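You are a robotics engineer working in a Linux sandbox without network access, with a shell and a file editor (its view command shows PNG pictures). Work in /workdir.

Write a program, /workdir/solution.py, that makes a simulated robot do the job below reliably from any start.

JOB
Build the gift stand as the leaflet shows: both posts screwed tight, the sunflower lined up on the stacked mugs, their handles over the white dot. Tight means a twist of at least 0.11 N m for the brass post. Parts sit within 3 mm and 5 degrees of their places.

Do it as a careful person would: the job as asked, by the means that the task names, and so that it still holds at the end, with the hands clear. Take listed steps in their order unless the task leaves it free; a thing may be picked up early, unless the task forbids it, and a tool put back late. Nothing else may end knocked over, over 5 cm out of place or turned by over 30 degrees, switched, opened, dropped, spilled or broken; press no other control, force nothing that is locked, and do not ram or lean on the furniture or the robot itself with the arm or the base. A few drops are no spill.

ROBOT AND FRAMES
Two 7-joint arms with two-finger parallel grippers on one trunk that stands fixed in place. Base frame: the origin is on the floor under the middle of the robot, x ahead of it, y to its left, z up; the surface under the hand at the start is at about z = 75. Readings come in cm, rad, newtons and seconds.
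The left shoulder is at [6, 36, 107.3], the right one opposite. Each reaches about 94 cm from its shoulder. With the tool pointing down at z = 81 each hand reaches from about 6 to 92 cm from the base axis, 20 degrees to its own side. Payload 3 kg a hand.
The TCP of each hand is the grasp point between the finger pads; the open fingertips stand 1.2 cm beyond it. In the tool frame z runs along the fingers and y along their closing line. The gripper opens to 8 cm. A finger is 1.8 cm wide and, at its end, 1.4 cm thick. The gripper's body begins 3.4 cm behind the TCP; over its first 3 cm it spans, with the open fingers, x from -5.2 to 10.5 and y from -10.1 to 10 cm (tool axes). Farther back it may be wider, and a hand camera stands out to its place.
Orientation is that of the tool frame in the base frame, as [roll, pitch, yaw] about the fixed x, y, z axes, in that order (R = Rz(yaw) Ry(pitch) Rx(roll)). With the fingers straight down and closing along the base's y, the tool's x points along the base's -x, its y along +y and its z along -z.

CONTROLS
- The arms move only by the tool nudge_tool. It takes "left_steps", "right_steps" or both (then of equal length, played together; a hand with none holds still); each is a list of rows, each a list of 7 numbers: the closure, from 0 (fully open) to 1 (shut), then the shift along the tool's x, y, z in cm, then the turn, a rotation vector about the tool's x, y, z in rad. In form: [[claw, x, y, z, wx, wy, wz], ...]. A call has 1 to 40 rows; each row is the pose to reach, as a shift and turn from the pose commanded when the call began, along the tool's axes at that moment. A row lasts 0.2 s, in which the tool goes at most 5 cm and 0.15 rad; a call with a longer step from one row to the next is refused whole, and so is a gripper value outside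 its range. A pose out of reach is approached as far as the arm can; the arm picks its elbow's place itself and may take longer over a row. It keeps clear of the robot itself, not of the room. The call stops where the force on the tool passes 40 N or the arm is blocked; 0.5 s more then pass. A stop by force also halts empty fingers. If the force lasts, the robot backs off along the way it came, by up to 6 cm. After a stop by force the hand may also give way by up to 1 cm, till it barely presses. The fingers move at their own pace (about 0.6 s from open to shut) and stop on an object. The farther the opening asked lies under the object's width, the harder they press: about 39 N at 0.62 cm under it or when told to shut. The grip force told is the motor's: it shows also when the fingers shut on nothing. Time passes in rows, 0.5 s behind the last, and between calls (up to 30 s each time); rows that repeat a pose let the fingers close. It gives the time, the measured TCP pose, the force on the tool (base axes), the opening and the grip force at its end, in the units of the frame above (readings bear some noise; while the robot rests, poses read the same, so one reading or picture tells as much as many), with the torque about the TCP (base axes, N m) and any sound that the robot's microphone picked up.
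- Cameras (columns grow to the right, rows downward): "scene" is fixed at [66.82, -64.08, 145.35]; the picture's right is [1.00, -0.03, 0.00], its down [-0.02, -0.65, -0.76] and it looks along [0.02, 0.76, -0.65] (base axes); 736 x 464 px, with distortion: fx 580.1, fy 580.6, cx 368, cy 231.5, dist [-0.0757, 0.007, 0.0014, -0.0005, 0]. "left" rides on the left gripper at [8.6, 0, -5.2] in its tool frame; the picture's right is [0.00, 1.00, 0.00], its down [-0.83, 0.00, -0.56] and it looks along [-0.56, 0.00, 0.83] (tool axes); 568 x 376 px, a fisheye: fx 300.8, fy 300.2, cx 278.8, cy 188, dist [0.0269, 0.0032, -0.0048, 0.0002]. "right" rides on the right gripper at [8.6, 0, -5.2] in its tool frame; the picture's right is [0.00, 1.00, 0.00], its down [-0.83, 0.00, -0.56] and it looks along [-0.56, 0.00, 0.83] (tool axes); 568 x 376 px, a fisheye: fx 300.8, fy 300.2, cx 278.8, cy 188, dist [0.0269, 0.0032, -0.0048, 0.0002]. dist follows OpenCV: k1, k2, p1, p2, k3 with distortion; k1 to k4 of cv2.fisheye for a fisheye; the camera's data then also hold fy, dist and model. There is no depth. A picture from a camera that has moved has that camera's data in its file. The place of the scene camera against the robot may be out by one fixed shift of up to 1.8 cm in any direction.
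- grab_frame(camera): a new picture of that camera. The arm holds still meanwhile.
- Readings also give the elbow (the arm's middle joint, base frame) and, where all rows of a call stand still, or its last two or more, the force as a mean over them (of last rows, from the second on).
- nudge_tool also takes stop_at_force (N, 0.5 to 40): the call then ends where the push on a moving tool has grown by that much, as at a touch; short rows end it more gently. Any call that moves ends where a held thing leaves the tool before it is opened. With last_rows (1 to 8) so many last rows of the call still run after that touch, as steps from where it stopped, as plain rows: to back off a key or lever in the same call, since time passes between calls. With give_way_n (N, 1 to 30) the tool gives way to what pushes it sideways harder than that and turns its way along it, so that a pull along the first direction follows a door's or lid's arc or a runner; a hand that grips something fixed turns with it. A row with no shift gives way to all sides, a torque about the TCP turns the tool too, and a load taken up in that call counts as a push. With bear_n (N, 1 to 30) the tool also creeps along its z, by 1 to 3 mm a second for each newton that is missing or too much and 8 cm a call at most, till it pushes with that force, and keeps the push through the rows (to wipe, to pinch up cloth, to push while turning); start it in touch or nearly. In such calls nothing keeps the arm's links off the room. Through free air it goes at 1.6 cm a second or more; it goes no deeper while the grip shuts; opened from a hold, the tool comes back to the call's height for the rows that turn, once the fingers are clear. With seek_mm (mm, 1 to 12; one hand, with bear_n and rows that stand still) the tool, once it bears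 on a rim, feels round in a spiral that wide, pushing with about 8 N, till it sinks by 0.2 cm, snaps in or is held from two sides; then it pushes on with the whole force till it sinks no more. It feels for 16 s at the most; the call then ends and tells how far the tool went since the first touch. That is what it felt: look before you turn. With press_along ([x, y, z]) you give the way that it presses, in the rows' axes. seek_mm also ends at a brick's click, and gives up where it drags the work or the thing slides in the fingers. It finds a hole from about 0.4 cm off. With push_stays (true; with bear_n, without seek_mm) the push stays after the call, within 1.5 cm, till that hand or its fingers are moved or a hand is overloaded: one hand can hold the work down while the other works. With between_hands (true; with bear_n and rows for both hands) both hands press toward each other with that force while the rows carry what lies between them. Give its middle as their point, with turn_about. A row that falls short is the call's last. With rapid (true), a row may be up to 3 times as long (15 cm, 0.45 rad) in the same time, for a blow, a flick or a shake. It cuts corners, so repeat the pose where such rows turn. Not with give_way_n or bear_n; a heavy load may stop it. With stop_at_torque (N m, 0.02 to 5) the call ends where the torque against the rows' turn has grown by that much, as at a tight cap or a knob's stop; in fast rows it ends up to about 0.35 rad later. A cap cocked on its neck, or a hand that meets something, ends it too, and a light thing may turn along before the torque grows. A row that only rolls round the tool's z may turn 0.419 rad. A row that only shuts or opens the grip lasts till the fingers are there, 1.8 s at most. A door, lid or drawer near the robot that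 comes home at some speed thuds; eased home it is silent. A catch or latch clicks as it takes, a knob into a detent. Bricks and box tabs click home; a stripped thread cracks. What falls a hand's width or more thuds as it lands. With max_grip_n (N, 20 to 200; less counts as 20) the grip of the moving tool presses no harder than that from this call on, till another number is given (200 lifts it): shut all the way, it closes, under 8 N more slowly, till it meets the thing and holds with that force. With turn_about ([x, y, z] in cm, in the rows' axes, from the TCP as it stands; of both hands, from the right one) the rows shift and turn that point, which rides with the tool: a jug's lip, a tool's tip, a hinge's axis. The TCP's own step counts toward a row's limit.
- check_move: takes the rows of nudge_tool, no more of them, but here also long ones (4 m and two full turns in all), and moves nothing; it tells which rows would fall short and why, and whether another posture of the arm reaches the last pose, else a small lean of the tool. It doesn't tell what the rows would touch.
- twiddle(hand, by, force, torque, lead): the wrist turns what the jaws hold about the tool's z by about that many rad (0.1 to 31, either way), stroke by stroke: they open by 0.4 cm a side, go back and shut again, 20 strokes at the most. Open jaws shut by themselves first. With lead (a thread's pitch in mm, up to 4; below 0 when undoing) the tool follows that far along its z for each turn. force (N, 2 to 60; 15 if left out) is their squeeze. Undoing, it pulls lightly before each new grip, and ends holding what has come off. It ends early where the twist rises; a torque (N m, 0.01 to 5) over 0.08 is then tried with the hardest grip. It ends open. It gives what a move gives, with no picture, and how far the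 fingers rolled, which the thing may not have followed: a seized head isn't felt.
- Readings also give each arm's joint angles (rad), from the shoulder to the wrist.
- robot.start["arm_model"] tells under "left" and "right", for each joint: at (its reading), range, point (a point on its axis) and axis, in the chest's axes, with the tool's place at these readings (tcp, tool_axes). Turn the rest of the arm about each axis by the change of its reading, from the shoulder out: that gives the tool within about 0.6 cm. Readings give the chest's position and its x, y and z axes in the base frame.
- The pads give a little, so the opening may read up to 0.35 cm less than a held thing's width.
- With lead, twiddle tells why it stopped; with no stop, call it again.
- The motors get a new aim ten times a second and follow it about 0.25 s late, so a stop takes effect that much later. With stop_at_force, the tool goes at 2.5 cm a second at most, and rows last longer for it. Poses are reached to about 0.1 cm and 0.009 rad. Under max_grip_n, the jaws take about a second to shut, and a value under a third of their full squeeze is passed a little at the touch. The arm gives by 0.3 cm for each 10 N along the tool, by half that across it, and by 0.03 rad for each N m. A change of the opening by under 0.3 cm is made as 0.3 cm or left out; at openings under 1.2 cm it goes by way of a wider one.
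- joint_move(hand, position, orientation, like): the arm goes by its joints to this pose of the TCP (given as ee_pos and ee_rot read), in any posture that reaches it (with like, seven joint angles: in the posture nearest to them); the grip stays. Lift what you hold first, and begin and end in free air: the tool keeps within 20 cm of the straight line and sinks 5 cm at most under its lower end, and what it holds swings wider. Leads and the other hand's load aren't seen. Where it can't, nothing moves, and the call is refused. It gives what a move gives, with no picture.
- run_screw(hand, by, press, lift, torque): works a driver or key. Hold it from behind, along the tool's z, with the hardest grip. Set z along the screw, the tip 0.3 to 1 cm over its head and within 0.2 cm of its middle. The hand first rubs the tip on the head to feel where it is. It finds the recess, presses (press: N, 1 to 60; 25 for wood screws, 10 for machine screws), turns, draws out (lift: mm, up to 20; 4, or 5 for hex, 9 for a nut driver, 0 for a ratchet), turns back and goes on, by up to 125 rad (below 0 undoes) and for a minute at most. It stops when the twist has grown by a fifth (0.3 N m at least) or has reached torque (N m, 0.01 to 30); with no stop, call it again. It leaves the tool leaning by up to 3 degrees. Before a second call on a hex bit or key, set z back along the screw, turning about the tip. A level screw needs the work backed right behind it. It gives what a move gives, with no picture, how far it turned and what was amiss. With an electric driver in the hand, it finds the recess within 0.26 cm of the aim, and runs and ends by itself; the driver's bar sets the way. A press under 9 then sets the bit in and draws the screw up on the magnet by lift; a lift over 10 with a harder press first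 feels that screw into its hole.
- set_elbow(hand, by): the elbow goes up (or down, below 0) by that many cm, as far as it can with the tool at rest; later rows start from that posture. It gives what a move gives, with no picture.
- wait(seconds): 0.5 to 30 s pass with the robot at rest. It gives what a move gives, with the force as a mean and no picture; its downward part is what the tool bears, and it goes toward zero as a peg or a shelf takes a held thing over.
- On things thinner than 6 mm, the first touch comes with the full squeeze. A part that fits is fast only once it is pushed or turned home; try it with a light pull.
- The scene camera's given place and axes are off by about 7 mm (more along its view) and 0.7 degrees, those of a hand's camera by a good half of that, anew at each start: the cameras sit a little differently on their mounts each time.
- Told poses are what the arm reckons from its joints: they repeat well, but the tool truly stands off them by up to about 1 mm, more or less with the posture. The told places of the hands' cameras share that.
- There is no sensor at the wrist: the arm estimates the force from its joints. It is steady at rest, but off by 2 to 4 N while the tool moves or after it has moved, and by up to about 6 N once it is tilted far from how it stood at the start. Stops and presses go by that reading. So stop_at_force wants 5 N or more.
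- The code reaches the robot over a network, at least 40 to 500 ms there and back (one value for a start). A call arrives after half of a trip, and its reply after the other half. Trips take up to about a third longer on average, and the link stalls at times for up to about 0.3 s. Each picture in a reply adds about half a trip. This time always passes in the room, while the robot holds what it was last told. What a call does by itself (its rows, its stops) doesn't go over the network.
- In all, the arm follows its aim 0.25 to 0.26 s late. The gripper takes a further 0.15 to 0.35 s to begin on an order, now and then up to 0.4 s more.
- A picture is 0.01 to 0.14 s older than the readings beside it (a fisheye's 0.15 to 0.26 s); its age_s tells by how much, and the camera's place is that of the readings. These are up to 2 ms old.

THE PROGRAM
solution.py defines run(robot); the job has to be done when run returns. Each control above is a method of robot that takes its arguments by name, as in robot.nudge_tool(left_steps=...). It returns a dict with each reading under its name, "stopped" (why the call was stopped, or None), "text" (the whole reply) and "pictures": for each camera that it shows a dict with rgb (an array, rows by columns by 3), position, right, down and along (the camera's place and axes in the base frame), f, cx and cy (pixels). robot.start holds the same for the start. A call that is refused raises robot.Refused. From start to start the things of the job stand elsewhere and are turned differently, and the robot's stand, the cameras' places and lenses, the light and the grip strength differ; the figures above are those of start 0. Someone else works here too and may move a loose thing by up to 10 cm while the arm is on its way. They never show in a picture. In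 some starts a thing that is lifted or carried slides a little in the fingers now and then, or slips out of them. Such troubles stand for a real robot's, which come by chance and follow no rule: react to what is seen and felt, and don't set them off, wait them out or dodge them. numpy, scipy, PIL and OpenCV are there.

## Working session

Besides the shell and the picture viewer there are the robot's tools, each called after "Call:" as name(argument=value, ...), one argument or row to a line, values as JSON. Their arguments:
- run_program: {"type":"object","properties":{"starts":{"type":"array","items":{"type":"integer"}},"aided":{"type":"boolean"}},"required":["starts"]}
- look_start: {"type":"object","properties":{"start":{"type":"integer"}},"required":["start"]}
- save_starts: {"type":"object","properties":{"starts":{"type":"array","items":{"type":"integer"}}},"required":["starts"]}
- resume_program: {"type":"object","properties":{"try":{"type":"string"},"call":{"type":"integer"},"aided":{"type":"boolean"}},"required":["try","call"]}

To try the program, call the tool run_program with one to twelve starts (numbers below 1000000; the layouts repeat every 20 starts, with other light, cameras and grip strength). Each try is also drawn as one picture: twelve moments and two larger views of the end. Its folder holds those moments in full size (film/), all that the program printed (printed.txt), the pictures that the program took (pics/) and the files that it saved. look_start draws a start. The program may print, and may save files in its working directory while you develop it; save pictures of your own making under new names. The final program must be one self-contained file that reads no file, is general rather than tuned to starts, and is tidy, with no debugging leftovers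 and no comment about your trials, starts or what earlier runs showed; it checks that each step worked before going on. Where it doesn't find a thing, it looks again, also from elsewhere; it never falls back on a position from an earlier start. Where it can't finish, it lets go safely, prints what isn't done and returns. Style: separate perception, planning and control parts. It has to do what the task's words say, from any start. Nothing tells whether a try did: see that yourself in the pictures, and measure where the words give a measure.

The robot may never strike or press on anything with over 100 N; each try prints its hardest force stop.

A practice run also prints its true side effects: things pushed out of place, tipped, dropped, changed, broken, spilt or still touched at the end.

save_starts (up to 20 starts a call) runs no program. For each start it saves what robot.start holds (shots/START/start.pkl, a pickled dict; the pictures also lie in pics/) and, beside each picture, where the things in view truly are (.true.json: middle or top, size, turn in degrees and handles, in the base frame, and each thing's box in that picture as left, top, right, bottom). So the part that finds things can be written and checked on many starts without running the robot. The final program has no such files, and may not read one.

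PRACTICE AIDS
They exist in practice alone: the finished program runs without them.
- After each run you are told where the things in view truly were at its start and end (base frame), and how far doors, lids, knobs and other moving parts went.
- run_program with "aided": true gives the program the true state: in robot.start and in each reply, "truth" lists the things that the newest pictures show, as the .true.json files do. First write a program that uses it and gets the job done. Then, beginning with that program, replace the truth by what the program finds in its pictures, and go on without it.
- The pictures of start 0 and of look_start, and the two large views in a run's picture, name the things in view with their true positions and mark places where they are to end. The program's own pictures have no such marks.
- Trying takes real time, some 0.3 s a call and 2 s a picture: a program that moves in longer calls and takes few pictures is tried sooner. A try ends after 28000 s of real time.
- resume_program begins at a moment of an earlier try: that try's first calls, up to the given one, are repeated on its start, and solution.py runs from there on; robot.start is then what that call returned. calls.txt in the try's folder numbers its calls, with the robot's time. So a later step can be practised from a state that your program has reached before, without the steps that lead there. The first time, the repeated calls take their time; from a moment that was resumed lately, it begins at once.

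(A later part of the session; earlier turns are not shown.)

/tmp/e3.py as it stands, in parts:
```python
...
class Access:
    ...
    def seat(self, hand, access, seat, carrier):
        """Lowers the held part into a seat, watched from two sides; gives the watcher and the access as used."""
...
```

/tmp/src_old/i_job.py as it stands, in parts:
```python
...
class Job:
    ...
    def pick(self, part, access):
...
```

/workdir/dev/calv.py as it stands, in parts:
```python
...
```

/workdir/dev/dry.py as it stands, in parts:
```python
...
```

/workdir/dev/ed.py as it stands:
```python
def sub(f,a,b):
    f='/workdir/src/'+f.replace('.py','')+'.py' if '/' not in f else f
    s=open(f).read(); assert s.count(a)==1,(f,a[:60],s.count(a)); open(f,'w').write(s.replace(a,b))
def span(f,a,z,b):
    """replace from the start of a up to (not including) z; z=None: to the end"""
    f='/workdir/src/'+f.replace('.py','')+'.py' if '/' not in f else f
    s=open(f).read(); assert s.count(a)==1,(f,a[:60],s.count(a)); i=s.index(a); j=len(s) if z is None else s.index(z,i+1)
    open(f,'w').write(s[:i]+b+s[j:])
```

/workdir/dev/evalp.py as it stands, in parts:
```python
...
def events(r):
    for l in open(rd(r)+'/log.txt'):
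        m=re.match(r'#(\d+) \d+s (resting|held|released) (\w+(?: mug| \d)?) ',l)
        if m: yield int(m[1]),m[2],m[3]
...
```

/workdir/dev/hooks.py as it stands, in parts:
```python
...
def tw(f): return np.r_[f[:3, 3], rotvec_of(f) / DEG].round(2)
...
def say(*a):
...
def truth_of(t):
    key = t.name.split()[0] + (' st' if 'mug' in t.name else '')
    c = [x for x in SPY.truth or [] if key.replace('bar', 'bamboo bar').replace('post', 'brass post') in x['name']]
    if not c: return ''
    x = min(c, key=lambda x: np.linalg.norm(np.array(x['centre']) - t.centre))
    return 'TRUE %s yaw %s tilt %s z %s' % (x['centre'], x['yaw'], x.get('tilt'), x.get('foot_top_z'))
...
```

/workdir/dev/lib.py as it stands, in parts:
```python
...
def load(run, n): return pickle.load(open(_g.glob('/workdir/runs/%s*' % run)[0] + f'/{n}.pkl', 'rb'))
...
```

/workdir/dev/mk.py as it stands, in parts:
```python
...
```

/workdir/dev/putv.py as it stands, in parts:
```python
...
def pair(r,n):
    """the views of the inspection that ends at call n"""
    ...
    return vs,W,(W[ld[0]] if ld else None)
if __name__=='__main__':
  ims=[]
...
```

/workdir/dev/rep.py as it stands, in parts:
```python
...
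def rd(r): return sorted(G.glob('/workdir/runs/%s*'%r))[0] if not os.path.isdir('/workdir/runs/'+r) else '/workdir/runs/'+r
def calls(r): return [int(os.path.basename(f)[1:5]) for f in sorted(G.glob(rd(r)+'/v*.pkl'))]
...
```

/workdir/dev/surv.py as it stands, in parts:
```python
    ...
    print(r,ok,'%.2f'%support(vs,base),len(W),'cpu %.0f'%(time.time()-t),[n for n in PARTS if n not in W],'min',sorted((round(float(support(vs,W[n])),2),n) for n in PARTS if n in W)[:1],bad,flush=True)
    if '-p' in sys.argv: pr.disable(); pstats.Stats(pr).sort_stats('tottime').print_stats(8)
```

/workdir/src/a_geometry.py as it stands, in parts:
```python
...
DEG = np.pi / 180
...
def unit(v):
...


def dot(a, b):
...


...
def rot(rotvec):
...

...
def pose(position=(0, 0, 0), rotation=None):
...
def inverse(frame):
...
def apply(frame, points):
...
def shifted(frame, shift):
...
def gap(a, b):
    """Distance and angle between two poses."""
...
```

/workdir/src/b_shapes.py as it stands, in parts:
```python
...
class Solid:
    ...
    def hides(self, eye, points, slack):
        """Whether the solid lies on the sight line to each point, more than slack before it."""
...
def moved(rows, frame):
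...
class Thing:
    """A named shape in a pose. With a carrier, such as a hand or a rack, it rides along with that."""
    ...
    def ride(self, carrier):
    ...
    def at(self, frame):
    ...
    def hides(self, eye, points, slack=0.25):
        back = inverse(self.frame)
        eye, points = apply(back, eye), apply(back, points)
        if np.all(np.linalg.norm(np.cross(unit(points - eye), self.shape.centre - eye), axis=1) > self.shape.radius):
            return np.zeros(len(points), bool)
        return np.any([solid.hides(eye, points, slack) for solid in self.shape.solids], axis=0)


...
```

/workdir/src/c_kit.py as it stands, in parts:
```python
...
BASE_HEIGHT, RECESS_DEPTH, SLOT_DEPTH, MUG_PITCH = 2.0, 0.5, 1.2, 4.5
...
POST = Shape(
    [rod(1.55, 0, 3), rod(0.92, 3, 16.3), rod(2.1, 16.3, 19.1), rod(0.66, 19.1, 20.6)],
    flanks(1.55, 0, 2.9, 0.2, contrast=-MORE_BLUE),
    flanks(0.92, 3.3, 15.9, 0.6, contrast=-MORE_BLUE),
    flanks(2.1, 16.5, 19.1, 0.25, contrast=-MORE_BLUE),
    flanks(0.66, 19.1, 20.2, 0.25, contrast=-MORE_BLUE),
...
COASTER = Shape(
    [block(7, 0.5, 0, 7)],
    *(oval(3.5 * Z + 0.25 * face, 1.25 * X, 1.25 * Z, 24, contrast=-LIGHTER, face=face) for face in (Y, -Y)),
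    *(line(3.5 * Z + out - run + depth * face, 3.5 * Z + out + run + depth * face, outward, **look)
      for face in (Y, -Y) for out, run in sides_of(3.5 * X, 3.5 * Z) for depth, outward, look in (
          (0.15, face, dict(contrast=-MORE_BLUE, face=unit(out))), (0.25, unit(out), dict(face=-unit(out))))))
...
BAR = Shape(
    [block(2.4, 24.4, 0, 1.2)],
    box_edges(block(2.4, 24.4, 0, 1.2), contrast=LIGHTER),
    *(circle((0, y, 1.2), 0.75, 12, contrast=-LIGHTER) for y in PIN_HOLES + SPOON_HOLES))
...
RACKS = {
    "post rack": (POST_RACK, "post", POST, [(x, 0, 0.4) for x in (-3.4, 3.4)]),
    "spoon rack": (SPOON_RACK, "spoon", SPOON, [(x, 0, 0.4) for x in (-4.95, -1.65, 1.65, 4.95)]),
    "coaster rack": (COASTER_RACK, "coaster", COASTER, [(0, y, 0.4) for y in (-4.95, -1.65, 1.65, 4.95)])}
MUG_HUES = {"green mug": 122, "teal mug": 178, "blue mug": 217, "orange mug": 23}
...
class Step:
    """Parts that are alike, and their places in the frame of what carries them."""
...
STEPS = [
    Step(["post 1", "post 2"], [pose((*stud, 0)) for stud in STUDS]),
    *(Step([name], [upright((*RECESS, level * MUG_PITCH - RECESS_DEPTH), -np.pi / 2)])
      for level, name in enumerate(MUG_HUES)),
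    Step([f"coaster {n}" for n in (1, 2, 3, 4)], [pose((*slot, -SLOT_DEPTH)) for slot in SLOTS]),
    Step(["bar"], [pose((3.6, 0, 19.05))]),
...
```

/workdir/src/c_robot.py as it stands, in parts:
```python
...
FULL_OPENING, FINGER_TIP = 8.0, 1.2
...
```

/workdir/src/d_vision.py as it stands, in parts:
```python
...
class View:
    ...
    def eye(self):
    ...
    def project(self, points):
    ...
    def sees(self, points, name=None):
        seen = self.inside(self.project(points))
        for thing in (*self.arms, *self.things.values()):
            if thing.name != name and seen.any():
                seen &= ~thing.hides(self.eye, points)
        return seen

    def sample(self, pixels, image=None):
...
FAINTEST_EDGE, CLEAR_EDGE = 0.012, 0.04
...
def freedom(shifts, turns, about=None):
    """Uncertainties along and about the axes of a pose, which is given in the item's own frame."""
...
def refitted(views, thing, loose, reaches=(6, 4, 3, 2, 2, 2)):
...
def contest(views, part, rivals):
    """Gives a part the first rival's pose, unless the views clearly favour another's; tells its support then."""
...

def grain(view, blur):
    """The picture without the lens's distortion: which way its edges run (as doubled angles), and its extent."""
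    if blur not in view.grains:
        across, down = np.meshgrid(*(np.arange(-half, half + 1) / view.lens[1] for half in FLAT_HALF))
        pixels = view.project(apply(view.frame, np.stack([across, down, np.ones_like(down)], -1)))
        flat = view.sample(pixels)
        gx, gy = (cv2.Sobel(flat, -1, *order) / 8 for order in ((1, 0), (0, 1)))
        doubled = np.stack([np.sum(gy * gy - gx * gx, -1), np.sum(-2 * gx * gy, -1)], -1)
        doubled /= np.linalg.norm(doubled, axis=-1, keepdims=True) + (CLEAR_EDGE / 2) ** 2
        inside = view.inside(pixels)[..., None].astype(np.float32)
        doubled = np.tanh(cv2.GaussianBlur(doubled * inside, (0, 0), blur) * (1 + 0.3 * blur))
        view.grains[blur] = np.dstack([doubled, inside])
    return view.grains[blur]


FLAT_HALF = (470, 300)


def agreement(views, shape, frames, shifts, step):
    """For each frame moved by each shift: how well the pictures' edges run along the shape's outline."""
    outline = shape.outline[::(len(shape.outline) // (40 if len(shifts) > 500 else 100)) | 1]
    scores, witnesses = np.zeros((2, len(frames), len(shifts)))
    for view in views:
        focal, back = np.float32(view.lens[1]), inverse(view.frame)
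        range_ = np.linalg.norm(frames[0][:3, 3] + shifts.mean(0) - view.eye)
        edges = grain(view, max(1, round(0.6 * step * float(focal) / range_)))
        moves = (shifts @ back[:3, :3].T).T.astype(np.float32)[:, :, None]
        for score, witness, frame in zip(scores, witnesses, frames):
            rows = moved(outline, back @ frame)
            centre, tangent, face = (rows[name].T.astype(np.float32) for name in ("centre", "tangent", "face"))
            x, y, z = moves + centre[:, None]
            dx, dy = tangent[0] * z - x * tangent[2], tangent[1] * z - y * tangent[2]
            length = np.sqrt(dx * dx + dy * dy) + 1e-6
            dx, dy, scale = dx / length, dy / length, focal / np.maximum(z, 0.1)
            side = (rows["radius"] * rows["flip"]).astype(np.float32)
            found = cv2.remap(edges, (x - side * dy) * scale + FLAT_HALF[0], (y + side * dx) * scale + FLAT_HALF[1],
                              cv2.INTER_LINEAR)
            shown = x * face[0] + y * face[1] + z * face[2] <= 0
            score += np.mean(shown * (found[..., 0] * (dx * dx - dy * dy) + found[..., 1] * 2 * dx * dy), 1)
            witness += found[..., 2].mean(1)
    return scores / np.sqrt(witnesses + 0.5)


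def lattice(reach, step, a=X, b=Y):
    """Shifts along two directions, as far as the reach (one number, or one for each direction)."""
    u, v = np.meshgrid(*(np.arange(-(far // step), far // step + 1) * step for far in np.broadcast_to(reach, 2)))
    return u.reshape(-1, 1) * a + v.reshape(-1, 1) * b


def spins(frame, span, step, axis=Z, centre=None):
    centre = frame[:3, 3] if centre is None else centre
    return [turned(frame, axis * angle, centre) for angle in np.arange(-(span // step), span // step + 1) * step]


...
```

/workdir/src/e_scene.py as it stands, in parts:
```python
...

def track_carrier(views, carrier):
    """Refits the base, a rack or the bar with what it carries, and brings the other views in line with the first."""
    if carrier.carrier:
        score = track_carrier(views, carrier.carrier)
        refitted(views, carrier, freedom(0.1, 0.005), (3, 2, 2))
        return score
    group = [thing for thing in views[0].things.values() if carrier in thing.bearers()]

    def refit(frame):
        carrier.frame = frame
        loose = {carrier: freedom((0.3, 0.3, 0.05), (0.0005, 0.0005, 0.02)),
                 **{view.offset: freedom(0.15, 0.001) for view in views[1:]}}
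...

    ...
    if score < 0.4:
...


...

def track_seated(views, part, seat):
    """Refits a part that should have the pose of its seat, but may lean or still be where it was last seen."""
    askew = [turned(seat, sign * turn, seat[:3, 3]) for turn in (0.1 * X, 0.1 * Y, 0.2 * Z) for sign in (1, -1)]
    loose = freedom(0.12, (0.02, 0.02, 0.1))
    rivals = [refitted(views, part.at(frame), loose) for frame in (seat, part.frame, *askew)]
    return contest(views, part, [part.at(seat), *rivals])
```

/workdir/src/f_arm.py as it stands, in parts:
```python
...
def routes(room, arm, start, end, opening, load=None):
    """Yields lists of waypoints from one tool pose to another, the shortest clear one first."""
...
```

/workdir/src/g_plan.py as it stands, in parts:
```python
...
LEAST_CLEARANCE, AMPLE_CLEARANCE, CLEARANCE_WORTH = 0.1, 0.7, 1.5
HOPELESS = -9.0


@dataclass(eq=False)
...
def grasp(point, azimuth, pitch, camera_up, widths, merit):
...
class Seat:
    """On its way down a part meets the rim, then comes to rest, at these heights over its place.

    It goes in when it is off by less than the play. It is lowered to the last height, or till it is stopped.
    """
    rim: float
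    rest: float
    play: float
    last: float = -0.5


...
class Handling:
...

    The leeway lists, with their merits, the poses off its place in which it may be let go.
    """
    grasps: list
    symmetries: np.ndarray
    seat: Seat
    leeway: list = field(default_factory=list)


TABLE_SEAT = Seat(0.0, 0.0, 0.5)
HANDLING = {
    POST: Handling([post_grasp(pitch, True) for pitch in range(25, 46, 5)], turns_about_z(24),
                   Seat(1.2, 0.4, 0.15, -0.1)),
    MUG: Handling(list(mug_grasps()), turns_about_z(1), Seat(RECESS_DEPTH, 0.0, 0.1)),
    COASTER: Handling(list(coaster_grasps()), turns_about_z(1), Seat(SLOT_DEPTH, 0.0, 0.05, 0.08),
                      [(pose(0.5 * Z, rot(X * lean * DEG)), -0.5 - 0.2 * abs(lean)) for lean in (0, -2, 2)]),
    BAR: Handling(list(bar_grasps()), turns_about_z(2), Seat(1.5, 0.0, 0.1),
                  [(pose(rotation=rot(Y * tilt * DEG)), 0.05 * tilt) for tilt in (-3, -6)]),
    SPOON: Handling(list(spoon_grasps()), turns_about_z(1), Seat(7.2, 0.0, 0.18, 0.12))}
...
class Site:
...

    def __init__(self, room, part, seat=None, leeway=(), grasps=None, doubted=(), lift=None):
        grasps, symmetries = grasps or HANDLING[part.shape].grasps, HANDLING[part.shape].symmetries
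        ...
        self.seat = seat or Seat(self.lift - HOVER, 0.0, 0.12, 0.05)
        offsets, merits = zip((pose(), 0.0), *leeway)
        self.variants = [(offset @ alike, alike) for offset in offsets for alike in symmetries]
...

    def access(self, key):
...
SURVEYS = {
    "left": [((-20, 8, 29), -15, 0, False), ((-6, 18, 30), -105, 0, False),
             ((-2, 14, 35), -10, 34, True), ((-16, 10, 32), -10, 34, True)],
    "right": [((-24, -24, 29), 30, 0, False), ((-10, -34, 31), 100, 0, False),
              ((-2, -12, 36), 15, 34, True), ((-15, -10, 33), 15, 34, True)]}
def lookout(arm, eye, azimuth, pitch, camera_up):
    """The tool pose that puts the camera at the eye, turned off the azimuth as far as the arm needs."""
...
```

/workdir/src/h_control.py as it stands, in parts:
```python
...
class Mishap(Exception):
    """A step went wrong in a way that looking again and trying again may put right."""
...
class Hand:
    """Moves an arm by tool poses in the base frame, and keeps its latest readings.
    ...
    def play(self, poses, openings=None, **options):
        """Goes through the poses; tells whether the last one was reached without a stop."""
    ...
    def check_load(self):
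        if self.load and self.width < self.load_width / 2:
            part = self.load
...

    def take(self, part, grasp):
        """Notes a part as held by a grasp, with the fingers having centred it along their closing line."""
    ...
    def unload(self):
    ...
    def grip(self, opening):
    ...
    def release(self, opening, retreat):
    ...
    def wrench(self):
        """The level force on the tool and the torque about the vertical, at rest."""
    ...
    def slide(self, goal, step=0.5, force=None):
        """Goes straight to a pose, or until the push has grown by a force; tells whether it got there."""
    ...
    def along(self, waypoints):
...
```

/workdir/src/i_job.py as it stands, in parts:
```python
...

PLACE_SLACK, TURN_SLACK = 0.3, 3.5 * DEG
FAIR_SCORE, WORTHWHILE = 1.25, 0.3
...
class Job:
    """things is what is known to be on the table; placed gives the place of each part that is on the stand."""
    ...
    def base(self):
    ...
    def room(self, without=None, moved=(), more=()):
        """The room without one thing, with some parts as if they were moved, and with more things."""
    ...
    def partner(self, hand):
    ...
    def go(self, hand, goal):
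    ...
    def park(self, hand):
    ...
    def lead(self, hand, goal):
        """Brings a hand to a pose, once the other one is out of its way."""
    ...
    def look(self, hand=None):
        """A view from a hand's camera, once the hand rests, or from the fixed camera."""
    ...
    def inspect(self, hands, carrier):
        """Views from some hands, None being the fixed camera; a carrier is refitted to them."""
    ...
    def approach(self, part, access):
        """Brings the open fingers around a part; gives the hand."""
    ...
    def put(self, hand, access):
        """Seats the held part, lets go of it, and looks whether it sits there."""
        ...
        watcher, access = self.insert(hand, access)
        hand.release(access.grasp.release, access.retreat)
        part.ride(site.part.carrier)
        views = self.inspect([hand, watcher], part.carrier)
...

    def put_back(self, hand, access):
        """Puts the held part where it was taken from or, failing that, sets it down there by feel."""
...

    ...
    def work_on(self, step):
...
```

```bash
cd /workdir && cp -r src /tmp/src_bak_2 && cat > /tmp/e1.py <<'EOF'
from ed import *
span('d_vision','def agreement(views','def lattice(','''def agreement(views, shape, frames, shifts, step):
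    """For each frame moved by each shift: how well the pictures' edges run along the shape's outline."""
    outline = shape.outline[::(len(shape.outline) // (40 if len(shifts) > 500 or step > 0.5 else 100)) | 1]
    scores, witnesses = np.zeros((2, len(frames), len(shifts)))
    side, mean = np.float32(outline["radius"] * outline["flip"]), np.full(len(outline), 1 / len(outline), np.float32)
    for view in views:
        focal, back = np.float32(view.lens[1]), inverse(view.frame)
        range_ = np.linalg.norm(frames[0][:3, 3] + shifts.mean(0) - view.eye)
        edges = grain(view, max(1, round(0.6 * step * float(focal) / range_)))
        moves = np.float32(np.c_[shifts @ back[:3, :3].T, np.ones(len(shifts))])
        for score, witness, frame in zip(scores, witnesses, frames):
            terms = sight_terms(outline, back @ frame)
            for batch in (slice(start, start + 500) for start in range(0, len(shifts), 500)):
                x, y, z, dx, dy, facing = moves[batch] @ terms
                square, scale = dx * dx + dy * dy + 1e-9, focal / np.maximum(z, 0.1)
                if side.any():
                    aside = side / np.sqrt(square)
                    x, y = x - aside * dy, y + aside * dx
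                found = cv2.remap(edges, x * scale + FLAT_HALF[0], y * scale + FLAT_HALF[1], cv2.INTER_NEAREST)
                along_edge = (found[..., 0] * (dx * dx - dy * dy) + found[..., 1] * 2 * dx * dy) / square
                score[batch] += (along_edge * (facing <= 0)) @ mean
                witness[batch] += np.ascontiguousarray(found[..., 2]) @ mean
    return scores / np.sqrt(witnesses + 0.5)


def sight_terms(outline, frame):
    """Affine maps from a shift in a camera's axes to each row's place, direction in the picture and facing."""
    turn, ones = frame[:3, :3].T, np.ones(len(outline))
    centre, tangent, face = apply(frame, outline["centre"]), outline["tangent"] @ turn, outline["face"] @ turn
    factors = [*(np.outer(ones, axis) for axis in (X, Y, Z)),
               *(tangent[:, [axis]] * Z - tangent[:, [2]] * np.eye(3)[axis] for axis in (0, 1)), face]
    return np.float32([np.c_[factor, dot(factor, centre)].T for factor in factors])


''')
EOF
./py /tmp/e1.py && time ./py dev/surv.py 028_start27 -p 2>&1 | cut -c1-160 | tail -20
```

```text
028_start27 True 1.00 21 cpu 140 [] min [(0.58, 'coaster 2')] []
         33791917 function calls (33724023 primitive calls) in 140.915 seconds

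   Ordered by: internal time
   List reduced from 391 to 8 due to restriction <8>

   ncalls  tottime  percall  cumtime  percall filename:lineno(function)
      712   24.584    0.035   76.505    0.107 /workdir/src/d_vision.py:223(agreement)
  1453788   11.803    0.000   11.803    0.000 {method 'reduce' of 'numpy.ufunc' objects}
    71495   10.973    0.000   10.973    0.000 {remap}
   351354    6.800    0.000    7.010    0.000 /workdir/src/a_geometry.py:60(apply)
   134511    6.700    0.000   17.047    0.000 /workdir/src/b_shapes.py:32(hides)


real	2m21.922s
user	2m9.077s
sys	0m12.623s
```

```bash
cd /workdir && cat > /tmp/e1.py <<'EOF'
from ed import *
span('d_vision','def agreement(views','def lattice(','''def sight_terms(rows, back):
    """Affine maps from a shift in a camera's axes to each row's place, direction in the picture and facing."""
    rows = moved(rows, back)
    factors = np.zeros((6, len(rows), 3))
    factors[:3], factors[5] = np.eye(3)[:, None], rows["face"]
    factors[3:5] = rows["tangent"].T[:2, :, None] * Z - rows["tangent"][:, 2:] * np.eye(3)[:2, None]
    return np.ascontiguousarray(np.dstack([factors, dot(factors, rows["centre"])]).transpose(0, 2, 1), np.float32)


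def agreement(views, shape, frames, shifts, step):
    """For each frame moved by each shift: how well the pictures' edges run along the shape's outline."""
    outline = shape.outline[::(len(shape.outline) // (40 if len(shifts) > 500 or step > 0.5 else 100)) | 1]
    rows = np.concatenate([moved(outline, frame) for frame in frames])
    side, mean = np.float32(rows["radius"] * rows["flip"]), np.full(len(outline), 1 / len(outline), np.float32)
    scores, witnesses = np.zeros((2, len(shifts), len(frames)))
    size = 1 + BATCH // len(rows)
    for view in views:
        focal, back = np.float32(view.lens[1]), inverse(view.frame)
        range_ = np.linalg.norm(frames[0][:3, 3] + shifts.mean(0) - view.eye)
        edges = grain(view, max(1, round(0.6 * step * float(focal) / range_)))
        moves, terms = np.float32(np.c_[shifts @ back[:3, :3].T, np.ones(len(shifts))]), sight_terms(rows, back)
        for batch in (slice(start, start + size) for start in range(0, len(shifts), size)):
            x, y, z, dx, dy, facing = moves[batch] @ terms
            square, scale = dx * dx + dy * dy + 1e-9, focal / np.maximum(z, 0.1)
            if side.any():
                aside = side / np.sqrt(square)
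                x, y = x - aside * dy, y + aside * dx
            found = cv2.remap(edges, x * scale + FLAT_HALF[0], y * scale + FLAT_HALF[1], cv2.INTER_NEAREST)
            match = (found[..., 0] * (dx * dx - dy * dy) + found[..., 1] * 2 * dx * dy) * (facing <= 0) / square
            for total, values in ((scores, match), (witnesses, np.ascontiguousarray(found[..., 2]))):
                total[batch] += (values.reshape(-1, len(mean)) @ mean).reshape(-1, len(frames))
    return (scores / np.sqrt(witnesses + 0.5)).T


''')
sub('d_vision','FLAT_HALF = (470, 300)\n','FLAT_HALF, BATCH = (470, 300), 16000\n')
EOF
./py /tmp/e1.py && time ./py dev/surv.py 028_start27 -p 2>&1 | cut -c1-160 | tail -20
```

```text
028_start27 True 1.00 21 cpu 121 [] min [(0.58, 'coaster 2')] []
         25416044 function calls (25348150 primitive calls) in 121.935 seconds

   Ordered by: internal time
   List reduced from 387 to 8 due to restriction <8>

   ncalls  tottime  percall  cumtime  percall filename:lineno(function)
      712   23.400    0.033   52.698    0.074 /workdir/src/d_vision.py:232(agreement)
  1212177   11.129    0.000   11.129    0.000 {method 'reduce' of 'numpy.ufunc' objects}
    76099    8.747    0.000    8.747    0.000 {remap}
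   134511    7.068    0.000   17.952    0.000 /workdir/src/b_shapes.py:32(hides)
   320510    5.529    0.000    5.717    0.000 /workdir/src/a_geometry.py:60(apply)


real	2m3.036s
user	1m54.631s
sys	0m8.178s
```

```bash
cd /workdir && cat > /tmp/e1.py <<'EOF'
from ed import *
span('d_vision','def grain(view','FLAT_HALF, BATCH','''def grain(view, blur):
    """The picture without the lens's distortion: which way its edges run (as doubled angles), and its extent."""
    if not view.grains:
        across, down = np.meshgrid(*(np.arange(-half, half + 1) / view.lens[1] for half in FLAT_HALF))
        pixels = view.project(apply(view.frame, np.stack([across, down, np.ones_like(down)], -1)))
        flat = view.sample(pixels)
        gx, gy = (cv2.Sobel(flat, -1, *order) / 8 for order in ((1, 0), (0, 1)))
        doubled = np.stack([np.sum(gy * gy - gx * gx, -1), np.sum(-2 * gx * gy, -1)], -1)
        doubled /= np.linalg.norm(doubled, axis=-1, keepdims=True) + (CLEAR_EDGE / 2) ** 2
        inside = view.inside(pixels)[..., None].astype(np.float32)
        view.grains[0] = doubled * inside, inside
    if blur not in view.grains:
        doubled, inside = view.grains[0]
        view.grains[blur] = np.dstack([np.tanh(cv2.GaussianBlur(doubled, (0, 0), blur) * (1 + 0.3 * blur)), inside])
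    return view.grains[blur]


''')
sub('d_vision','''        for thing in (*self.arms, *self.things.values()):
            if thing.name != name and seen.any():
                seen &= ~thing.hides(self.eye, points)
''','''        eye, middle = self.eye, points.mean(0)
        sight, spread = unit(middle - eye), np.linalg.norm(points - middle, axis=1).max()
        others = [thing for thing in (*self.arms, *self.things.values()) if thing.name != name]
        centres = np.reshape([thing.centre for thing in others], (-1, 3)) - eye
        nearest = np.clip(centres @ sight, 0, np.linalg.norm(middle - eye))
        for thing, aside in zip(others, np.linalg.norm(centres - nearest[:, None] * sight, axis=1)):
            if aside < spread + thing.shape.radius and seen.any():
                seen &= ~thing.hides(eye, points)
''')
sub('b_shapes','''        eye, points = apply(back, eye), apply(back, points)
        if np.all(np.linalg.norm(np.cross(unit(points - eye), self.shape.centre - eye), axis=1) > self.shape.radius):
''','''        eye, points = apply(back, eye), apply(back, points)
        towards = self.shape.centre - eye
        if np.all(towards @ towards - (unit(points - eye) @ towards) ** 2 > self.shape.radius ** 2):
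''')
EOF
./py /tmp/e1.py && sed -i "s/sort_stats('tottime').print_stats(8)/sort_stats('cumtime').print_stats(22)/" dev/surv.py && time ./py dev/surv.py 028_start27 -p 2>&1 | cut -c1-130 | tail -30
```

```text
         10970150 function calls (10897171 primitive calls) in 91.526 seconds

   Ordered by: cumulative time
   List reduced from 389 to 22 due to restriction <22>

   ncalls  tottime  percall  cumtime  percall filename:lineno(function)
        1    0.000    0.000   75.517   75.517 /workdir/src/e_scene.py:147(find_kit)
        9    0.017    0.002   60.203    6.689 /workdir/src/e_scene.py:28(candidates)
     1990    0.064    0.000   52.655    0.026 /workdir/src/d_vision.py:275(guesses)
      712   22.786    0.032   52.405    0.074 /workdir/src/d_vision.py:239(agreement)
     1953    0.011    0.000   43.355    0.022 /workdir/src/e_scene.py:33(<genexpr>)
  920/848    0.002    0.000   40.778    0.048 {built-in method builtins.next}
     7468    1.452    0.000   32.648    0.004 /workdir/src/d_vision.py:82(trace)
        3    0.000    0.000   28.878    9.626 /workdir/src/e_scene.py:104(find_rack)
     7516    0.702    0.000   22.049    0.003 /workdir/src/d_vision.py:55(sees)
       70    0.000    0.000   20.792    0.297 /workdir/src/e_scene.py:24(settle)
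    31842    1.044    0.000   19.786    0.001 /workdir/src/b_shapes.py:192(hides)
       73    0.320    0.004   19.071    0.261 /workdir/src/d_vision.py:133(fit)
        1    0.000    0.000   18.290   18.290 /workdir/src/e_scene.py:129(mugs_near)
      587    0.083    0.000   17.779    0.030 /workdir/src/d_vision.py:175(hits)
       70    0.000    0.000   17.597    0.251 /workdir/src/e_scene.py:20(settled)
       70    0.001    0.000   17.578    0.251 /workdir/src/d_vision.py:197(refitted)
        1    0.000    0.000   15.981   15.981 /workdir/src/e_scene.py:141(bars_near)
   132094    6.034    0.000   15.748    0.000 /workdir/src/b_shapes.py:32(hides)
        4    0.000    0.000   13.952    3.488 /workdir/src/e_scene.py:58(find_handle)
     5316    0.006    0.000   13.920    0.003 {built-in method builtins.max}
      500    0.014    0.000   13.914    0.028 /workdir/src/e_scene.py:60(merit)
     5143    0.225    0.000   13.028    0.003 /workdir/src/d_vision.py:210(grain)


real	1m32.301s
user	1m21.417s
sys	0m10.800s
```

```bash
cd /workdir && cat > /tmp/e1.py <<'EOF'
from ed import *
span('e_scene','def track_seated(',None,'''def track_seated(views, part, seat):
    """Refits a part that should have the pose of its seat, but may lean or still be where it was last seen."""
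    turns, looseness = SEAT_PLAY.get(part.shape, ([0.1 * X, 0.1 * Y, 0.2 * Z], (0.02, 0.02, 0.1)))
    askew = [seat @ pose(rotation=rot(sign * turn)) for turn in turns for sign in (1, -1)]
    rivals = [refitted(views, part.at(frame), freedom(0.12, looseness)) for frame in (seat, part.frame, *askew)]
    return contest(views, part, [*rivals, part.at(seat)] if part.shape is COASTER else [part.at(seat), *rivals])
''')
sub('e_scene','''def track_carrier(views, carrier):''','''# For parts that cannot turn in their seats: the leans to try, and how uncertain each is about the part's axes.
SEAT_PLAY = {POST: ([0.1 * X, 0.1 * Y], (0.02, 0.02, 0.001)),
             COASTER: ([0.055 * X, 0.11 * X], (0.03, 0.005, 0.01)),
             BAR: ([0.1 * Y, 0.05 * X], (0.01, 0.02, 0.01))}


def track_carrier(views, carrier):''')
sub('g_plan','''    It goes in when it is off by less than the play. It is lowered to the last height, or till it is stopped.
    """
    rim: float
    rest: float
    play: float
    last: float = -0.5
''','''    It goes in when it is off by less than the play. It is lowered to the last height, or till it is stopped,
    and then moved by the sway against the wall toward which it leans.
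    """
    rim: float
    rest: float
    play: float
    last: float = -0.5
    sway: float = 0.0
''')
sub('g_plan','''    The leeway lists, with their merits, the poses off its place in which it may be let go.
    """
    grasps: list
    symmetries: np.ndarray
    seat: Seat
    leeway: list = field(default_factory=list)

''','''    The leeway lists, with their merits, the poses against its place in which it may be let go.
    A coaster is let go leaning a little on a wall: with its foot mid-slot, it leans least whichever way it tips.
    """
    grasps: list
    symmetries: np.ndarray
    seat: Seat
    leeway: tuple = IN_PLACE

''')
sub('g_plan','''HOPELESS = -9.0
''','''HOPELESS = -9.0
IN_PLACE = ((pose(), 0.0),)
''')
sub('g_plan','''Seat(SLOT_DEPTH, 0.0, 0.05, 0.08),
                      [(pose(0.5 * Z, rot(X * lean * DEG)), -0.5 - 0.2 * abs(lean)) for lean in (0, -2, 2)]),''',
'''Seat(SLOT_DEPTH, 0.0, 0.05, 0.08, 0.15),
                      [(pose(high * Z, rot(X * lean * DEG)), -high) for high in (0, 0.5) for lean in (-2, 2)]),''')
sub('g_plan','''0.05 * tilt) for tilt in (-3, -6)]),''','''0.05 * tilt) for tilt in (0, -3, -6)]),''')
sub('g_plan','seat=None, leeway=(), grasps=None','seat=None, leeway=IN_PLACE, grasps=None')
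sub('g_plan','zip((pose(), 0.0), *leeway)','zip(*leeway)')
sub('h_control','''        if self.load and self.width < self.load_width / 2:''','''        if self.load and (self.width < self.load_width / 2 or "left the tool" in (self.stopped or "")):''')
span('i_job','''        hand.release(access.grasp.release, access.retreat)
        part.ride(site.part.carrier)''','''    def put_back''','''        if site.seat.sway:
            lean = (access.frame @ inverse(access.alike))[:3, 2] - site.part.frame[:3, 2]
            hand.slide(shifted(hand.aim, site.seat.sway * unit(lean)))
        hand.release(access.grasp.release, access.retreat)
        part.frame = part.frame @ inverse(access.alike)
        part.ride(site.part.carrier)
        views = self.inspect([hand, watcher], part.carrier)
        seated = part.at(shifted(site.part.frame, site.seat.rest * Z))
        if track_seated(views, part, seated.frame) < 0.35:
            raise Mishap(f"the {part.name} did not stay where it was put", lost=part)
        off = np.linalg.norm(part.centre - seated.centre) > PLACE_SLACK or gap(part.frame, seated.frame)[1] > TURN_SLACK
        if off and part.carrier:
            raise Mishap(f"the {part.name} sits off its place")

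''')
sub('i_job','PLACE_SLACK, TURN_SLACK = 0.3, 3.5 * DEG','PLACE_SLACK, TURN_SLACK = 0.3, 4.7 * DEG')
EOF
./py /tmp/e1.py && cat > dev/evs.py <<'EOF'
# evs.py part runs... : redo the 'seated' fits offline
from putv import *
import re
def true(vs,p):
    key=p.name.split()[0]+(' st' if 'mug' in p.name else ''); key=key.replace('bar','bamboo bar').replace('post','brass post')
    c=[x for v in vs for x in v.truth or [] if key in x['name']]
    return c and min(c,key=lambda x:np.linalg.norm(np.array(x['centre'])-p.centre))
def seats(W,p):
    out=[W[st.carrier].frame@q for st in STEPS if p.name in st.names for q in st.places]
    return out+[W[n].frame@pose(at) for n,(s,k,sh,pl) in RACKS.items() if sh is p.shape for at in pl]
def cases(part,runs):
    for r in runs:
        cs=calls(r)
        for l in open(rd(r)+'/log.txt'):
            m=re.match(r'#(\d+) \d+s seated (\w+(?: mug| \d)?) (\S+)',l)
            if m and part in m[2]:
                n=int(m[1]); two=any(n-k in cs for k in (1,2))
                vs,W,_=pair(r,n); vs=vs if two else vs[-1:]
                yield r,n,vs,W,W[m[2]],float(m[3])
if __name__=='__main__':
  for r,n,vs,W,p,old in cases(sys.argv[1],sys.argv[2:]):
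    track_carrier(vs,p.carrier); seat=min(seats(W,p),key=lambda f:gap(f,p.frame)[0]) if len(vs)>1 else p.frame
    s=track_seated(vs,p,seat); x=true(vs,p)
    print(r,n,len(vs),p.name,p.carrier.name,'%.2f>%.2f'%(old,s),'c',p.centre,'rot',tw(p.frame)[3:],'T',x and (x['centre'],x['tilt'],x['yaw']),flush=True)
EOF
./py dev/evs.py coaster 028_start27 028_start35
```

```text
028_start27 516 1 coaster 3 coaster rack 0.75>0.73 c [63.15  7.84 78.92] rot [ 0.71 -0.34 -0.55] T ([63.2, 7.6, 78.9], 90, 90.0)
028_start27 537 2 coaster 3 base 0.72>0.70 c [80.52  3.1  79.28] rot [-0.38  0.05 -0.06] T ([80.5, 3.0, 79.3], 90, 90.0)
028_start27 544 1 coaster 4 coaster rack 1.00>1.00 c [63.09 11.   78.83] rot [-0.06 -0.03  0.  ] T ([63.2, 10.9, 78.9], 90, 90.0)
028_start27 574 2 coaster 4 base 0.68>0.67 c [80.45  6.01 79.2 ] rot [ 0.89 -0.01 -0.21] T ([80.5, 6.0, 79.3], 91, 90.0)
028_start27 580 1 coaster 1 coaster rack 0.81>0.79 c [63.24  0.85 78.75] rot [ 0.87 -0.74  0.69] T ([63.2, 1.0, 78.9], 90, 90.0)
028_start27 601 2 coaster 1 base 0.78>0.77 c [80.56 24.05 79.24] rot [ 0.09 -0.   -0.28] T ([80.6, 24.2, 79.3], 90, 90.0)
028_start27 608 1 coaster 2 coaster rack 0.81>0.79 c [63.19  4.25 78.85] rot [ 0.77 -0.4   0.39] T ([63.2, 4.3, 78.9], 90, 90.0)
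028_start27 628 2 coaster 2 base 0.66>0.66 c [80.6  21.48 79.25] rot [-6.24  0.03 -0.25] T ([80.6, 21.5, 79.3], 83, -90.0)
028_start27 635 1 coaster 2 base 0.90>0.90 c [80.59 21.72 79.21] rot [-10.22   0.14  -0.45] T ([80.6, 21.5, 79.3], 83, -90.0)
028_start27 682 1 coaster 2 coaster rack 0.16>0.23 c [63.35  7.84 78.9 ] rot [-4.75  0.37 -2.23] T ([80.5, 6.0, 79.3], 90, 179.0)
028_start27 748 1 coaster 2 coaster rack 0.28>0.26 c [63.21  7.79 78.79] rot [-7.36 -0.03  0.21] T ([80.5, 6.0, 79.3], 90, 179.0)
028_start27 773 1 coaster 2 coaster rack 0.11>0.14 c [63.27  4.52 78.84] rot [-1.17 -0.26  0.22] T ([80.5, 6.0, 79.3], 90, 179.0)
028_start27 798 1 coaster 2 coaster rack 0.26>0.28 c [63.17  8.02 78.87] rot [-5.46 -0.01  0.15] T ([80.5, 6.0, 79.3], 90, 179.0)
028_start27 868 1 coaster 2 coaster rack 0.24>0.28 c [63.29  7.94 78.82] rot [-7.51  0.13 -0.13] T ([80.5, 6.0, 79.3], 90, 179.0)
028_start35 443 1 coaster 1 coaster rack 0.96>0.96 c [63.18 -8.94 78.84] rot [ 0.43 -0.32  0.09] T ([63.2, -9.0, 78.9], 90, 90.0)
028_start35 463 2 coaster 1 base 0.57>0.81 c [80.47 -4.29 79.32] rot [ 2.23 -0.05  0.12] T ([80.5, -4.3, 79.3], 93, 90.0)
028_start35 470 1 coaster 1 base 0.24>0.21 c [80.47 -4.2  79.26] rot [0.29 0.69 6.6 ] T ([80.5, -4.3, 79.3], 93, 90.0)
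028_start35 587 1 coaster 4 coaster rack 0.87>0.87 c [63.22  0.96 78.78] rot [-0.2   0.13 -0.08] T ([63.2, 0.9, 78.9], 90, 90.0)
028_start35 716 2 coaster 4 coaster rack 0.44>0.70 c [63.23  0.77 78.61] rot [ 3.62  0.01 -0.45] T ([63.1, 0.8, 78.9], 94, 89.0)
028_start35 723 1 coaster 4 coaster rack 0.48>0.78 c [63.23  0.78 78.82] rot [ 3.45 -0.21 -0.17] T ([63.1, 0.8, 78.9], 94, 89.0)
028_start35 851 1 coaster 3 coaster rack 0.66>0.66 c [63.19 -2.23 78.88] rot [ 0.16 -0.33 -0.41] T ([63.2, -2.4, 78.9], 90, 90.0)
028_start35 871 1 coaster 3 coaster rack 0.60>0.60 c [63.1  -1.8  78.88] rot [-6.99  0.03  0.25] T ([63.1, -2.0, 78.9], 82, -90.0)
028_start35 1015 1 coaster 1 coaster rack 0.33>0.48 c [63.22 -9.38 78.74] rot [9.79 0.1  0.54] T ([63.2, -5.7, 78.9], 90, 90.0)
```

```bash
cd /workdir && cat > dev/x_drop.py <<'EOF'

import os, re
START = int(re.findall(r'\d+', os.getcwd())[-1]); RNG = np.random.default_rng(START)
LEAN, SWAY = [(2, .15), (1.5, .25)][START // 20 % 2]
HANDLING[COASTER].seat.sway = SWAY
HANDLING[COASTER].leeway = [(pose(high * Z, rot(X * lean * DEG)), -high) for high in (0, 0.5) for lean in (-LEAN, LEAN)]
_release = Hand.release
def release(h, opening, retreat):
    if h.load and h.load.shape is COASTER:
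        a = h.wrench(); h.unload(); h.grip(opening); say('contact', a - h.wrench())
    _release(h, opening, retreat)
Hand.release = release
def drop(job, part, place, early):
    way = job.moves([part], [place])[0][0].way
    if not way: return say('no way', part.name)
    hand = job.approach(part, way.pick); hand.grip(0.0); hand.take(part, way.pick.grasp)
    if early:
        top = RNG.uniform(.4, 1) * way.pick.site.lift
        path = [shifted(hand.aim, z * Z) for z in np.arange(.5, top + 1.6, .5)]
    else:
        hand.slide(shifted(hand.aim, way.pick.site.lift * Z), force=15.0); job.park(job.partner(hand))
        goal = shifted(way.put.frame, way.put.site.lift * Z) @ inverse(part.local)
        path = hand.along(next(routes(job.room(part, more=job.partner(hand).parts()), hand.arm, hand.aim, goal, hand.width, part)))
        path = path[:max(4, int(RNG.uniform(.15, .9) * len(path)))]
    hand.play(path[:-3]); hand.unload(); hand.play(path[-3:], [min(8, hand.width + .8)] * 3)
    part.frame = hand.frame @ inverse(way.pick.grasp.tool)
    say('DROP', part.name, 'early' if early else 'late', tw(part.frame))
    job.things.pop(part.name); hand.slide(shifted(hand.aim, 6 * Z), force=10.0)
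def build(job):
    step = STEPS[5]; early = RNG.random() < .5
    for n in range(3):
        try: job.work_on(step)
        except Mishap as m:
            if any(h.load for h in job.hands.values()): raise
            name = next((x for x in step.names if x in str(m)), None)
            if name and job.things[name].carrier is job.base:
                job.placed[name] = min(step.places, key=lambda q: gap(job.base.frame @ q, job.things[name].frame)[0])
            elif m.lost: job.things.pop(m.lost.name); job.placed[m.lost.name] = None; step = Step([x for x in step.names if x != m.lost.name], step.places)
    T = job.things; B = job.base
    bar = STEPS[6].places[0]
    todo = [([T[n] for n in step.names if n not in job.placed], [p.local for p in job.places(step)]),
            ([T[n] for n in STEPS[7].names], [bar @ q for q in STEPS[7].places]), ([T[n] for n in STEPS[7].names], [bar @ q for q in STEPS[7].places]),
            ([T['bar']], [bar]), ([T[n] for n in MUG_HUES], [s.places[0] for s in STEPS[1:5]]), ([T['post 1'], T['post 2']], STEPS[0].places)]
    for parts, places in todo:
        parts = [p for p in parts if p.name in T]
        part = parts[RNG.integers(len(parts))]
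        try: drop(job, part, Thing(part.name, part.shape, places[RNG.integers(len(places))], B), RNG.random() < .4)
        except (Mishap, StopIteration) as m:
            for h in job.hands.values():
                if h.load: h.unload(); h.grip(8.0)
    say('VIEWS')
    for hand in job.hands.values():
        hand.grip(FULL_OPENING)
        for eye, *turn in SURVEYS[hand.arm.side]:
            try: job.lead(hand, lookout(hand.arm, job.base.position + 4 * Z + eye, *turn)); job.look(hand)
            except Mishap: pass
    for hand in job.hands.values(): job.park(hand)
    job.look()
Job.build = build
EOF
./py dev/mk.py extra=dev/x_drop.py && ./py dev/fake.py 7 -v | cut -c1-1500
```

```text
7 cpu 50 sim 1191 post 1[l az-30 p30U 2.2 > l az15 p30U 2.2]; W([ -8. -29.  10.]); post 2[r az-15 p45U 2.1 > r az15 p45U 1.8]; W([-8. 29. 10.]); green[l az-91 p0D 2.1 > l az90 p0D 2.1]; W([-19. -19.  15.]); teal[l az-72 p42U 2.4 > l az-40 p42U 2.1]; W([-15. -25.  10.]); blue STAGE@[79. 34. 45.][l az7 p30U 2.3 > l az-105 p30U 2.4]; W([-16. -16.   8.]); blue[l az-135 p0D 2.1 > l az90 p0D 2.1]; W([-11. -19.   8.]); orange[l az-171 p15U 2.3 > l az-100 p15U 2.3]; W([-26. -15.  10.]); coaster 3[r az90 p30D 1.6 > ~r az90 p32D 1.8]; W([-26.  15.  10.]); coaster 4[r az0 p35U 2.3 > ~r az-3 p35U 2.1]; W([-28.  28.  13.]); coaster 2[l az-90 p10D 2.5 > ~l az-90 p12D 2.5]; W([-19. -19.  15.]); coaster 1[l az-90 p20D 2.4 > ~l az-90 p22D 2.4]; W([-19. -19.  15.]); bar[l az-91 p30U 2.2 > ~l az-80 p31U 1.8]; W([-22.  -6.   7.]); spoon 3[l az0 p35D 2.1 > l az0 p35D 2.4]; W([ -8. -29.   8.]); spoon 2[l az0 p35D 2.1 > l az0 p35D 1.3]; W([ -8. -29.   8.]); spoon 1[l az0 p15D 2.4 > l az0 p15D 2.4]; W([-15. -26.   8.]); spoon 4[l az0 p25D 2.5 > l az0 p25D 1.4]; W([-15. -26.   8.])
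```

Call:
run_program(
  starts=[43,46,49,51,52,53,74,76,77,78,67,68],
  aided=true,
)

```text
start 43: the simulator could not run this start; take another

start 46: the program did not end by itself; ended at 76 s after 39 calls; force stops 0; side effects: none; picture: runs/029_start46/film.png
truly, at the start (base frame, cm): green stacking mug middle [71.8, 23.8, 77.5], turned -54.0 degrees; teal stacking mug middle [62.0, 9.1, 77.5], turned 123.0 degrees; blue stacking mug middle [93.3, 16.6, 77.5], turned 86.0 degrees; orange stacking mug middle [59.8, 22.1, 77.5], turned 44.0 degrees; bamboo bar middle [71.5, 3.2, 76.8], turned -89.0 degrees; sunflower coaster middle [63.2, 0.9, 78.9], turned 90.0 degrees; mocha spoon middle [64.9, -17.0, 80.6], turned -90.0 degrees; sunflower coaster middle [63.2, -2.4, 78.9], turned 90.0 degrees; mocha spoon middle [68.2, -17.0, 80.6], turned -90.0 degrees; sunflower coaster middle [63.2, -5.7, 78.9], turned 90.0 degrees; mocha spoon middle [71.5, -17.0, 80.6], turned -90.0 degrees; sunflower coaster middle [63.2, -9.0, 78.9], turned 90.0 degrees; mocha spoon middle [74.8, -17.0, 80.6], turned -90.0 degrees; brass post middle [81.8, -17.0, 85.7], turned -90.0 degrees; brass post middle [88.6, -17.0, 85.7], turned -90.0 degrees; cream tape roll middle [64.2, -30.7, 75.9], turned -90.0 degrees
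truly, at the end (base frame, cm): green stacking mug middle [71.8, 23.8, 77.5], turned -54.0 degrees; teal stacking mug middle [62.0, 9.1, 77.5], turned 123.0 degrees; blue stacking mug middle [93.3, 16.6, 77.5], turned 86.0 degrees; orange stacking mug middle [59.8, 22.1, 77.5], turned 44.0 degrees; bamboo bar middle [71.5, 3.2, 76.8], turned -89.0 degrees; sunflower coaster middle [63.2, 0.9, 78.9], turned 90.0 degrees; mocha spoon middle [64.9, -17.0, 80.6], turned -90.0 degrees; sunflower coaster middle [63.2, -2.4, 78.9], turned 90.0 degrees; mocha spoon middle [68.2, -17.0, 80.6], turned -90.0 degrees; sunflower coaster middle [63.2, -5.7, 78.9], turned 90.0 degrees; mocha spoon middle [71.5, -17.0, 80.6], turned -90.0 degrees; sunflower coaster middle [63.2, -9.0, 78.9], turned 90.0 degrees; mocha spoon middle [74.8, -17.0, 80.6], turned -90.0 degrees; brass post middle [81.8, -17.0, 85.7], turned -90.0 degrees; brass post middle [88.6, -17.0, 85.7], turned -90.0 degrees; slate stand base middle [81.9, 3.5, 76.6], turned -90.0 degrees

start 49: the simulator could not run this start; take another

start 51: the simulator could not run this start; take another

start 52: the simulator could not run this start; take another

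start 53: the simulator could not run this start; take another

start 74: the simulator could not run this start; take another

start 76: the simulator could not run this start; take another

start 77: the simulator could not run this start; take another

start 78: the simulator could not run this start; take another

start 67: the simulator could not run this start; take another

start 68: the simulator could not run this start; take another
```

```bash
cd /workdir; ls -d runs/029*; for d in runs/029*; do echo $d; ls $d | tr '\n' ' ' | cut -c1-200; echo; done; tail -5 runs/029_start46/log.txt | cut -c1-200; cat runs/029_start46/printed.txt | tail; free -m; df -h /workdir /tmp; cat /sys/fs/cgroup/memory.max /sys/fs/cgroup/memory.events 2>/dev/null; du -sh runs
```

```text
runs/029_start43
runs/029_start46
runs/029_start49
runs/029_start51
runs/029_start52
runs/029_start53
runs/029_start67
runs/029_start68
runs/029_start74
runs/029_start76
runs/029_start77
runs/029_start78
runs/029_start43
log.txt pics printed.txt solution.py v0005.pkl v0009.pkl v0013.pkl v0017.pkl v0021.pkl v0027.pkl v0031.pkl v0035.pkl v0039.pkl 

runs/029_start46
calls.txt film film.png log.txt pics printed.txt solution.py v0005.pkl v0009.pkl v0013.pkl v0017.pkl v0021.pkl v0027.pkl v0031.pkl v0035.pkl v0039.pkl 

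runs/029_start49
log.txt pics printed.txt solution.py v0005.pkl v0009.pkl v0013.pkl v0017.pkl v0021.pkl v0027.pkl v0031.pkl v0035.pkl v0039.pkl 

runs/029_start51
log.txt pics printed.txt solution.py v0005.pkl v0009.pkl v0013.pkl v0017.pkl v0021.pkl v0027.pkl v0031.pkl v0035.pkl v0039.pkl 

runs/029_start52
log.txt pics printed.txt solution.py v0005.pkl v0009.pkl v0013.pkl v0017.pkl v0021.pkl v0027.pkl v0031.pkl v0035.pkl v0039.pkl 

runs/029_start53
log.txt pics printed.txt solution.py v0005.pkl v0009.pkl v0013.pkl v0017.pkl v0021.pkl v0027.pkl v0031.pkl v0035.pkl v0039.pkl 

runs/029_start67
log.txt pics printed.txt solution.py v0005.pkl v0009.pkl v0013.pkl v0017.pkl v0021.pkl v0027.pkl v0031.pkl v0035.pkl v0039.pkl 

runs/029_start68
log.txt pics printed.txt solution.py v0005.pkl v0009.pkl v0013.pkl v0017.pkl v0021.pkl v0027.pkl v0031.pkl v0035.pkl v0039.pkl 

runs/029_start74
log.txt pics printed.txt solution.py v0005.pkl v0009.pkl v0013.pkl v0017.pkl v0021.pkl v0027.pkl v0031.pkl v0035.pkl v0039.pkl 

runs/029_start76
log.txt pics printed.txt solution.py v0005.pkl v0009.pkl v0013.pkl v0017.pkl v0021.pkl v0027.pkl v0031.pkl v0035.pkl v0039.pkl 

runs/029_start77
log.txt pics printed.txt solution.py v0005.pkl v0009.pkl v0013.pkl v0017.pkl v0021.pkl v0027.pkl v0031.pkl v0035.pkl v0039.pkl 

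runs/029_start78
log.txt pics printed.txt solution.py v0005.pkl v0009.pkl v0013.pkl v0017.pkl v0021.pkl v0027.pkl v0031.pkl v0035.pkl v0039.pkl 

#23 47s     l 15 c0.00  [46.0, 41.07, 105.98] F [-1.1, 0.6, -1.1] T [0.16, 0.03, 0.0] w 8.01 
#25 52s     r 14 c0.00  [65.77, -15.3, 100.7] F [-0.9, 1.0, -1.9] T [-0.15, -0.04, 0.02] w 8.01 
#29 58s     r 15 c0.00  [70.87, -21.09, 102.75] F [-0.7, 1.1, 0.0] T [-0.2, 0.03, 0.03] w 8.01 
#33 67s     r 22 c0.00  [76.19, -8.67, 103.79] F [-1.3, 0.0, 0.8] T [0.17, 0.24, 0.09] w 8.01 
#37 73s     r 9 c0.00  [63.11, -5.98, 100.77] F [-0.1, -0.6, 0.5] T [0.26, 0.24, 0.09] w 8.01 
               total        used        free      shared  buff/cache   available
Mem:            3984         360        3635          13         210        3624
Swap:              0           0           0
Filesystem      Size  Used Avail Use% Mounted on
/dev/vda        252G  3.9G   78G   5% /
/dev/vda        252G  3.9G   78G   5% /
2.4G	runs
```

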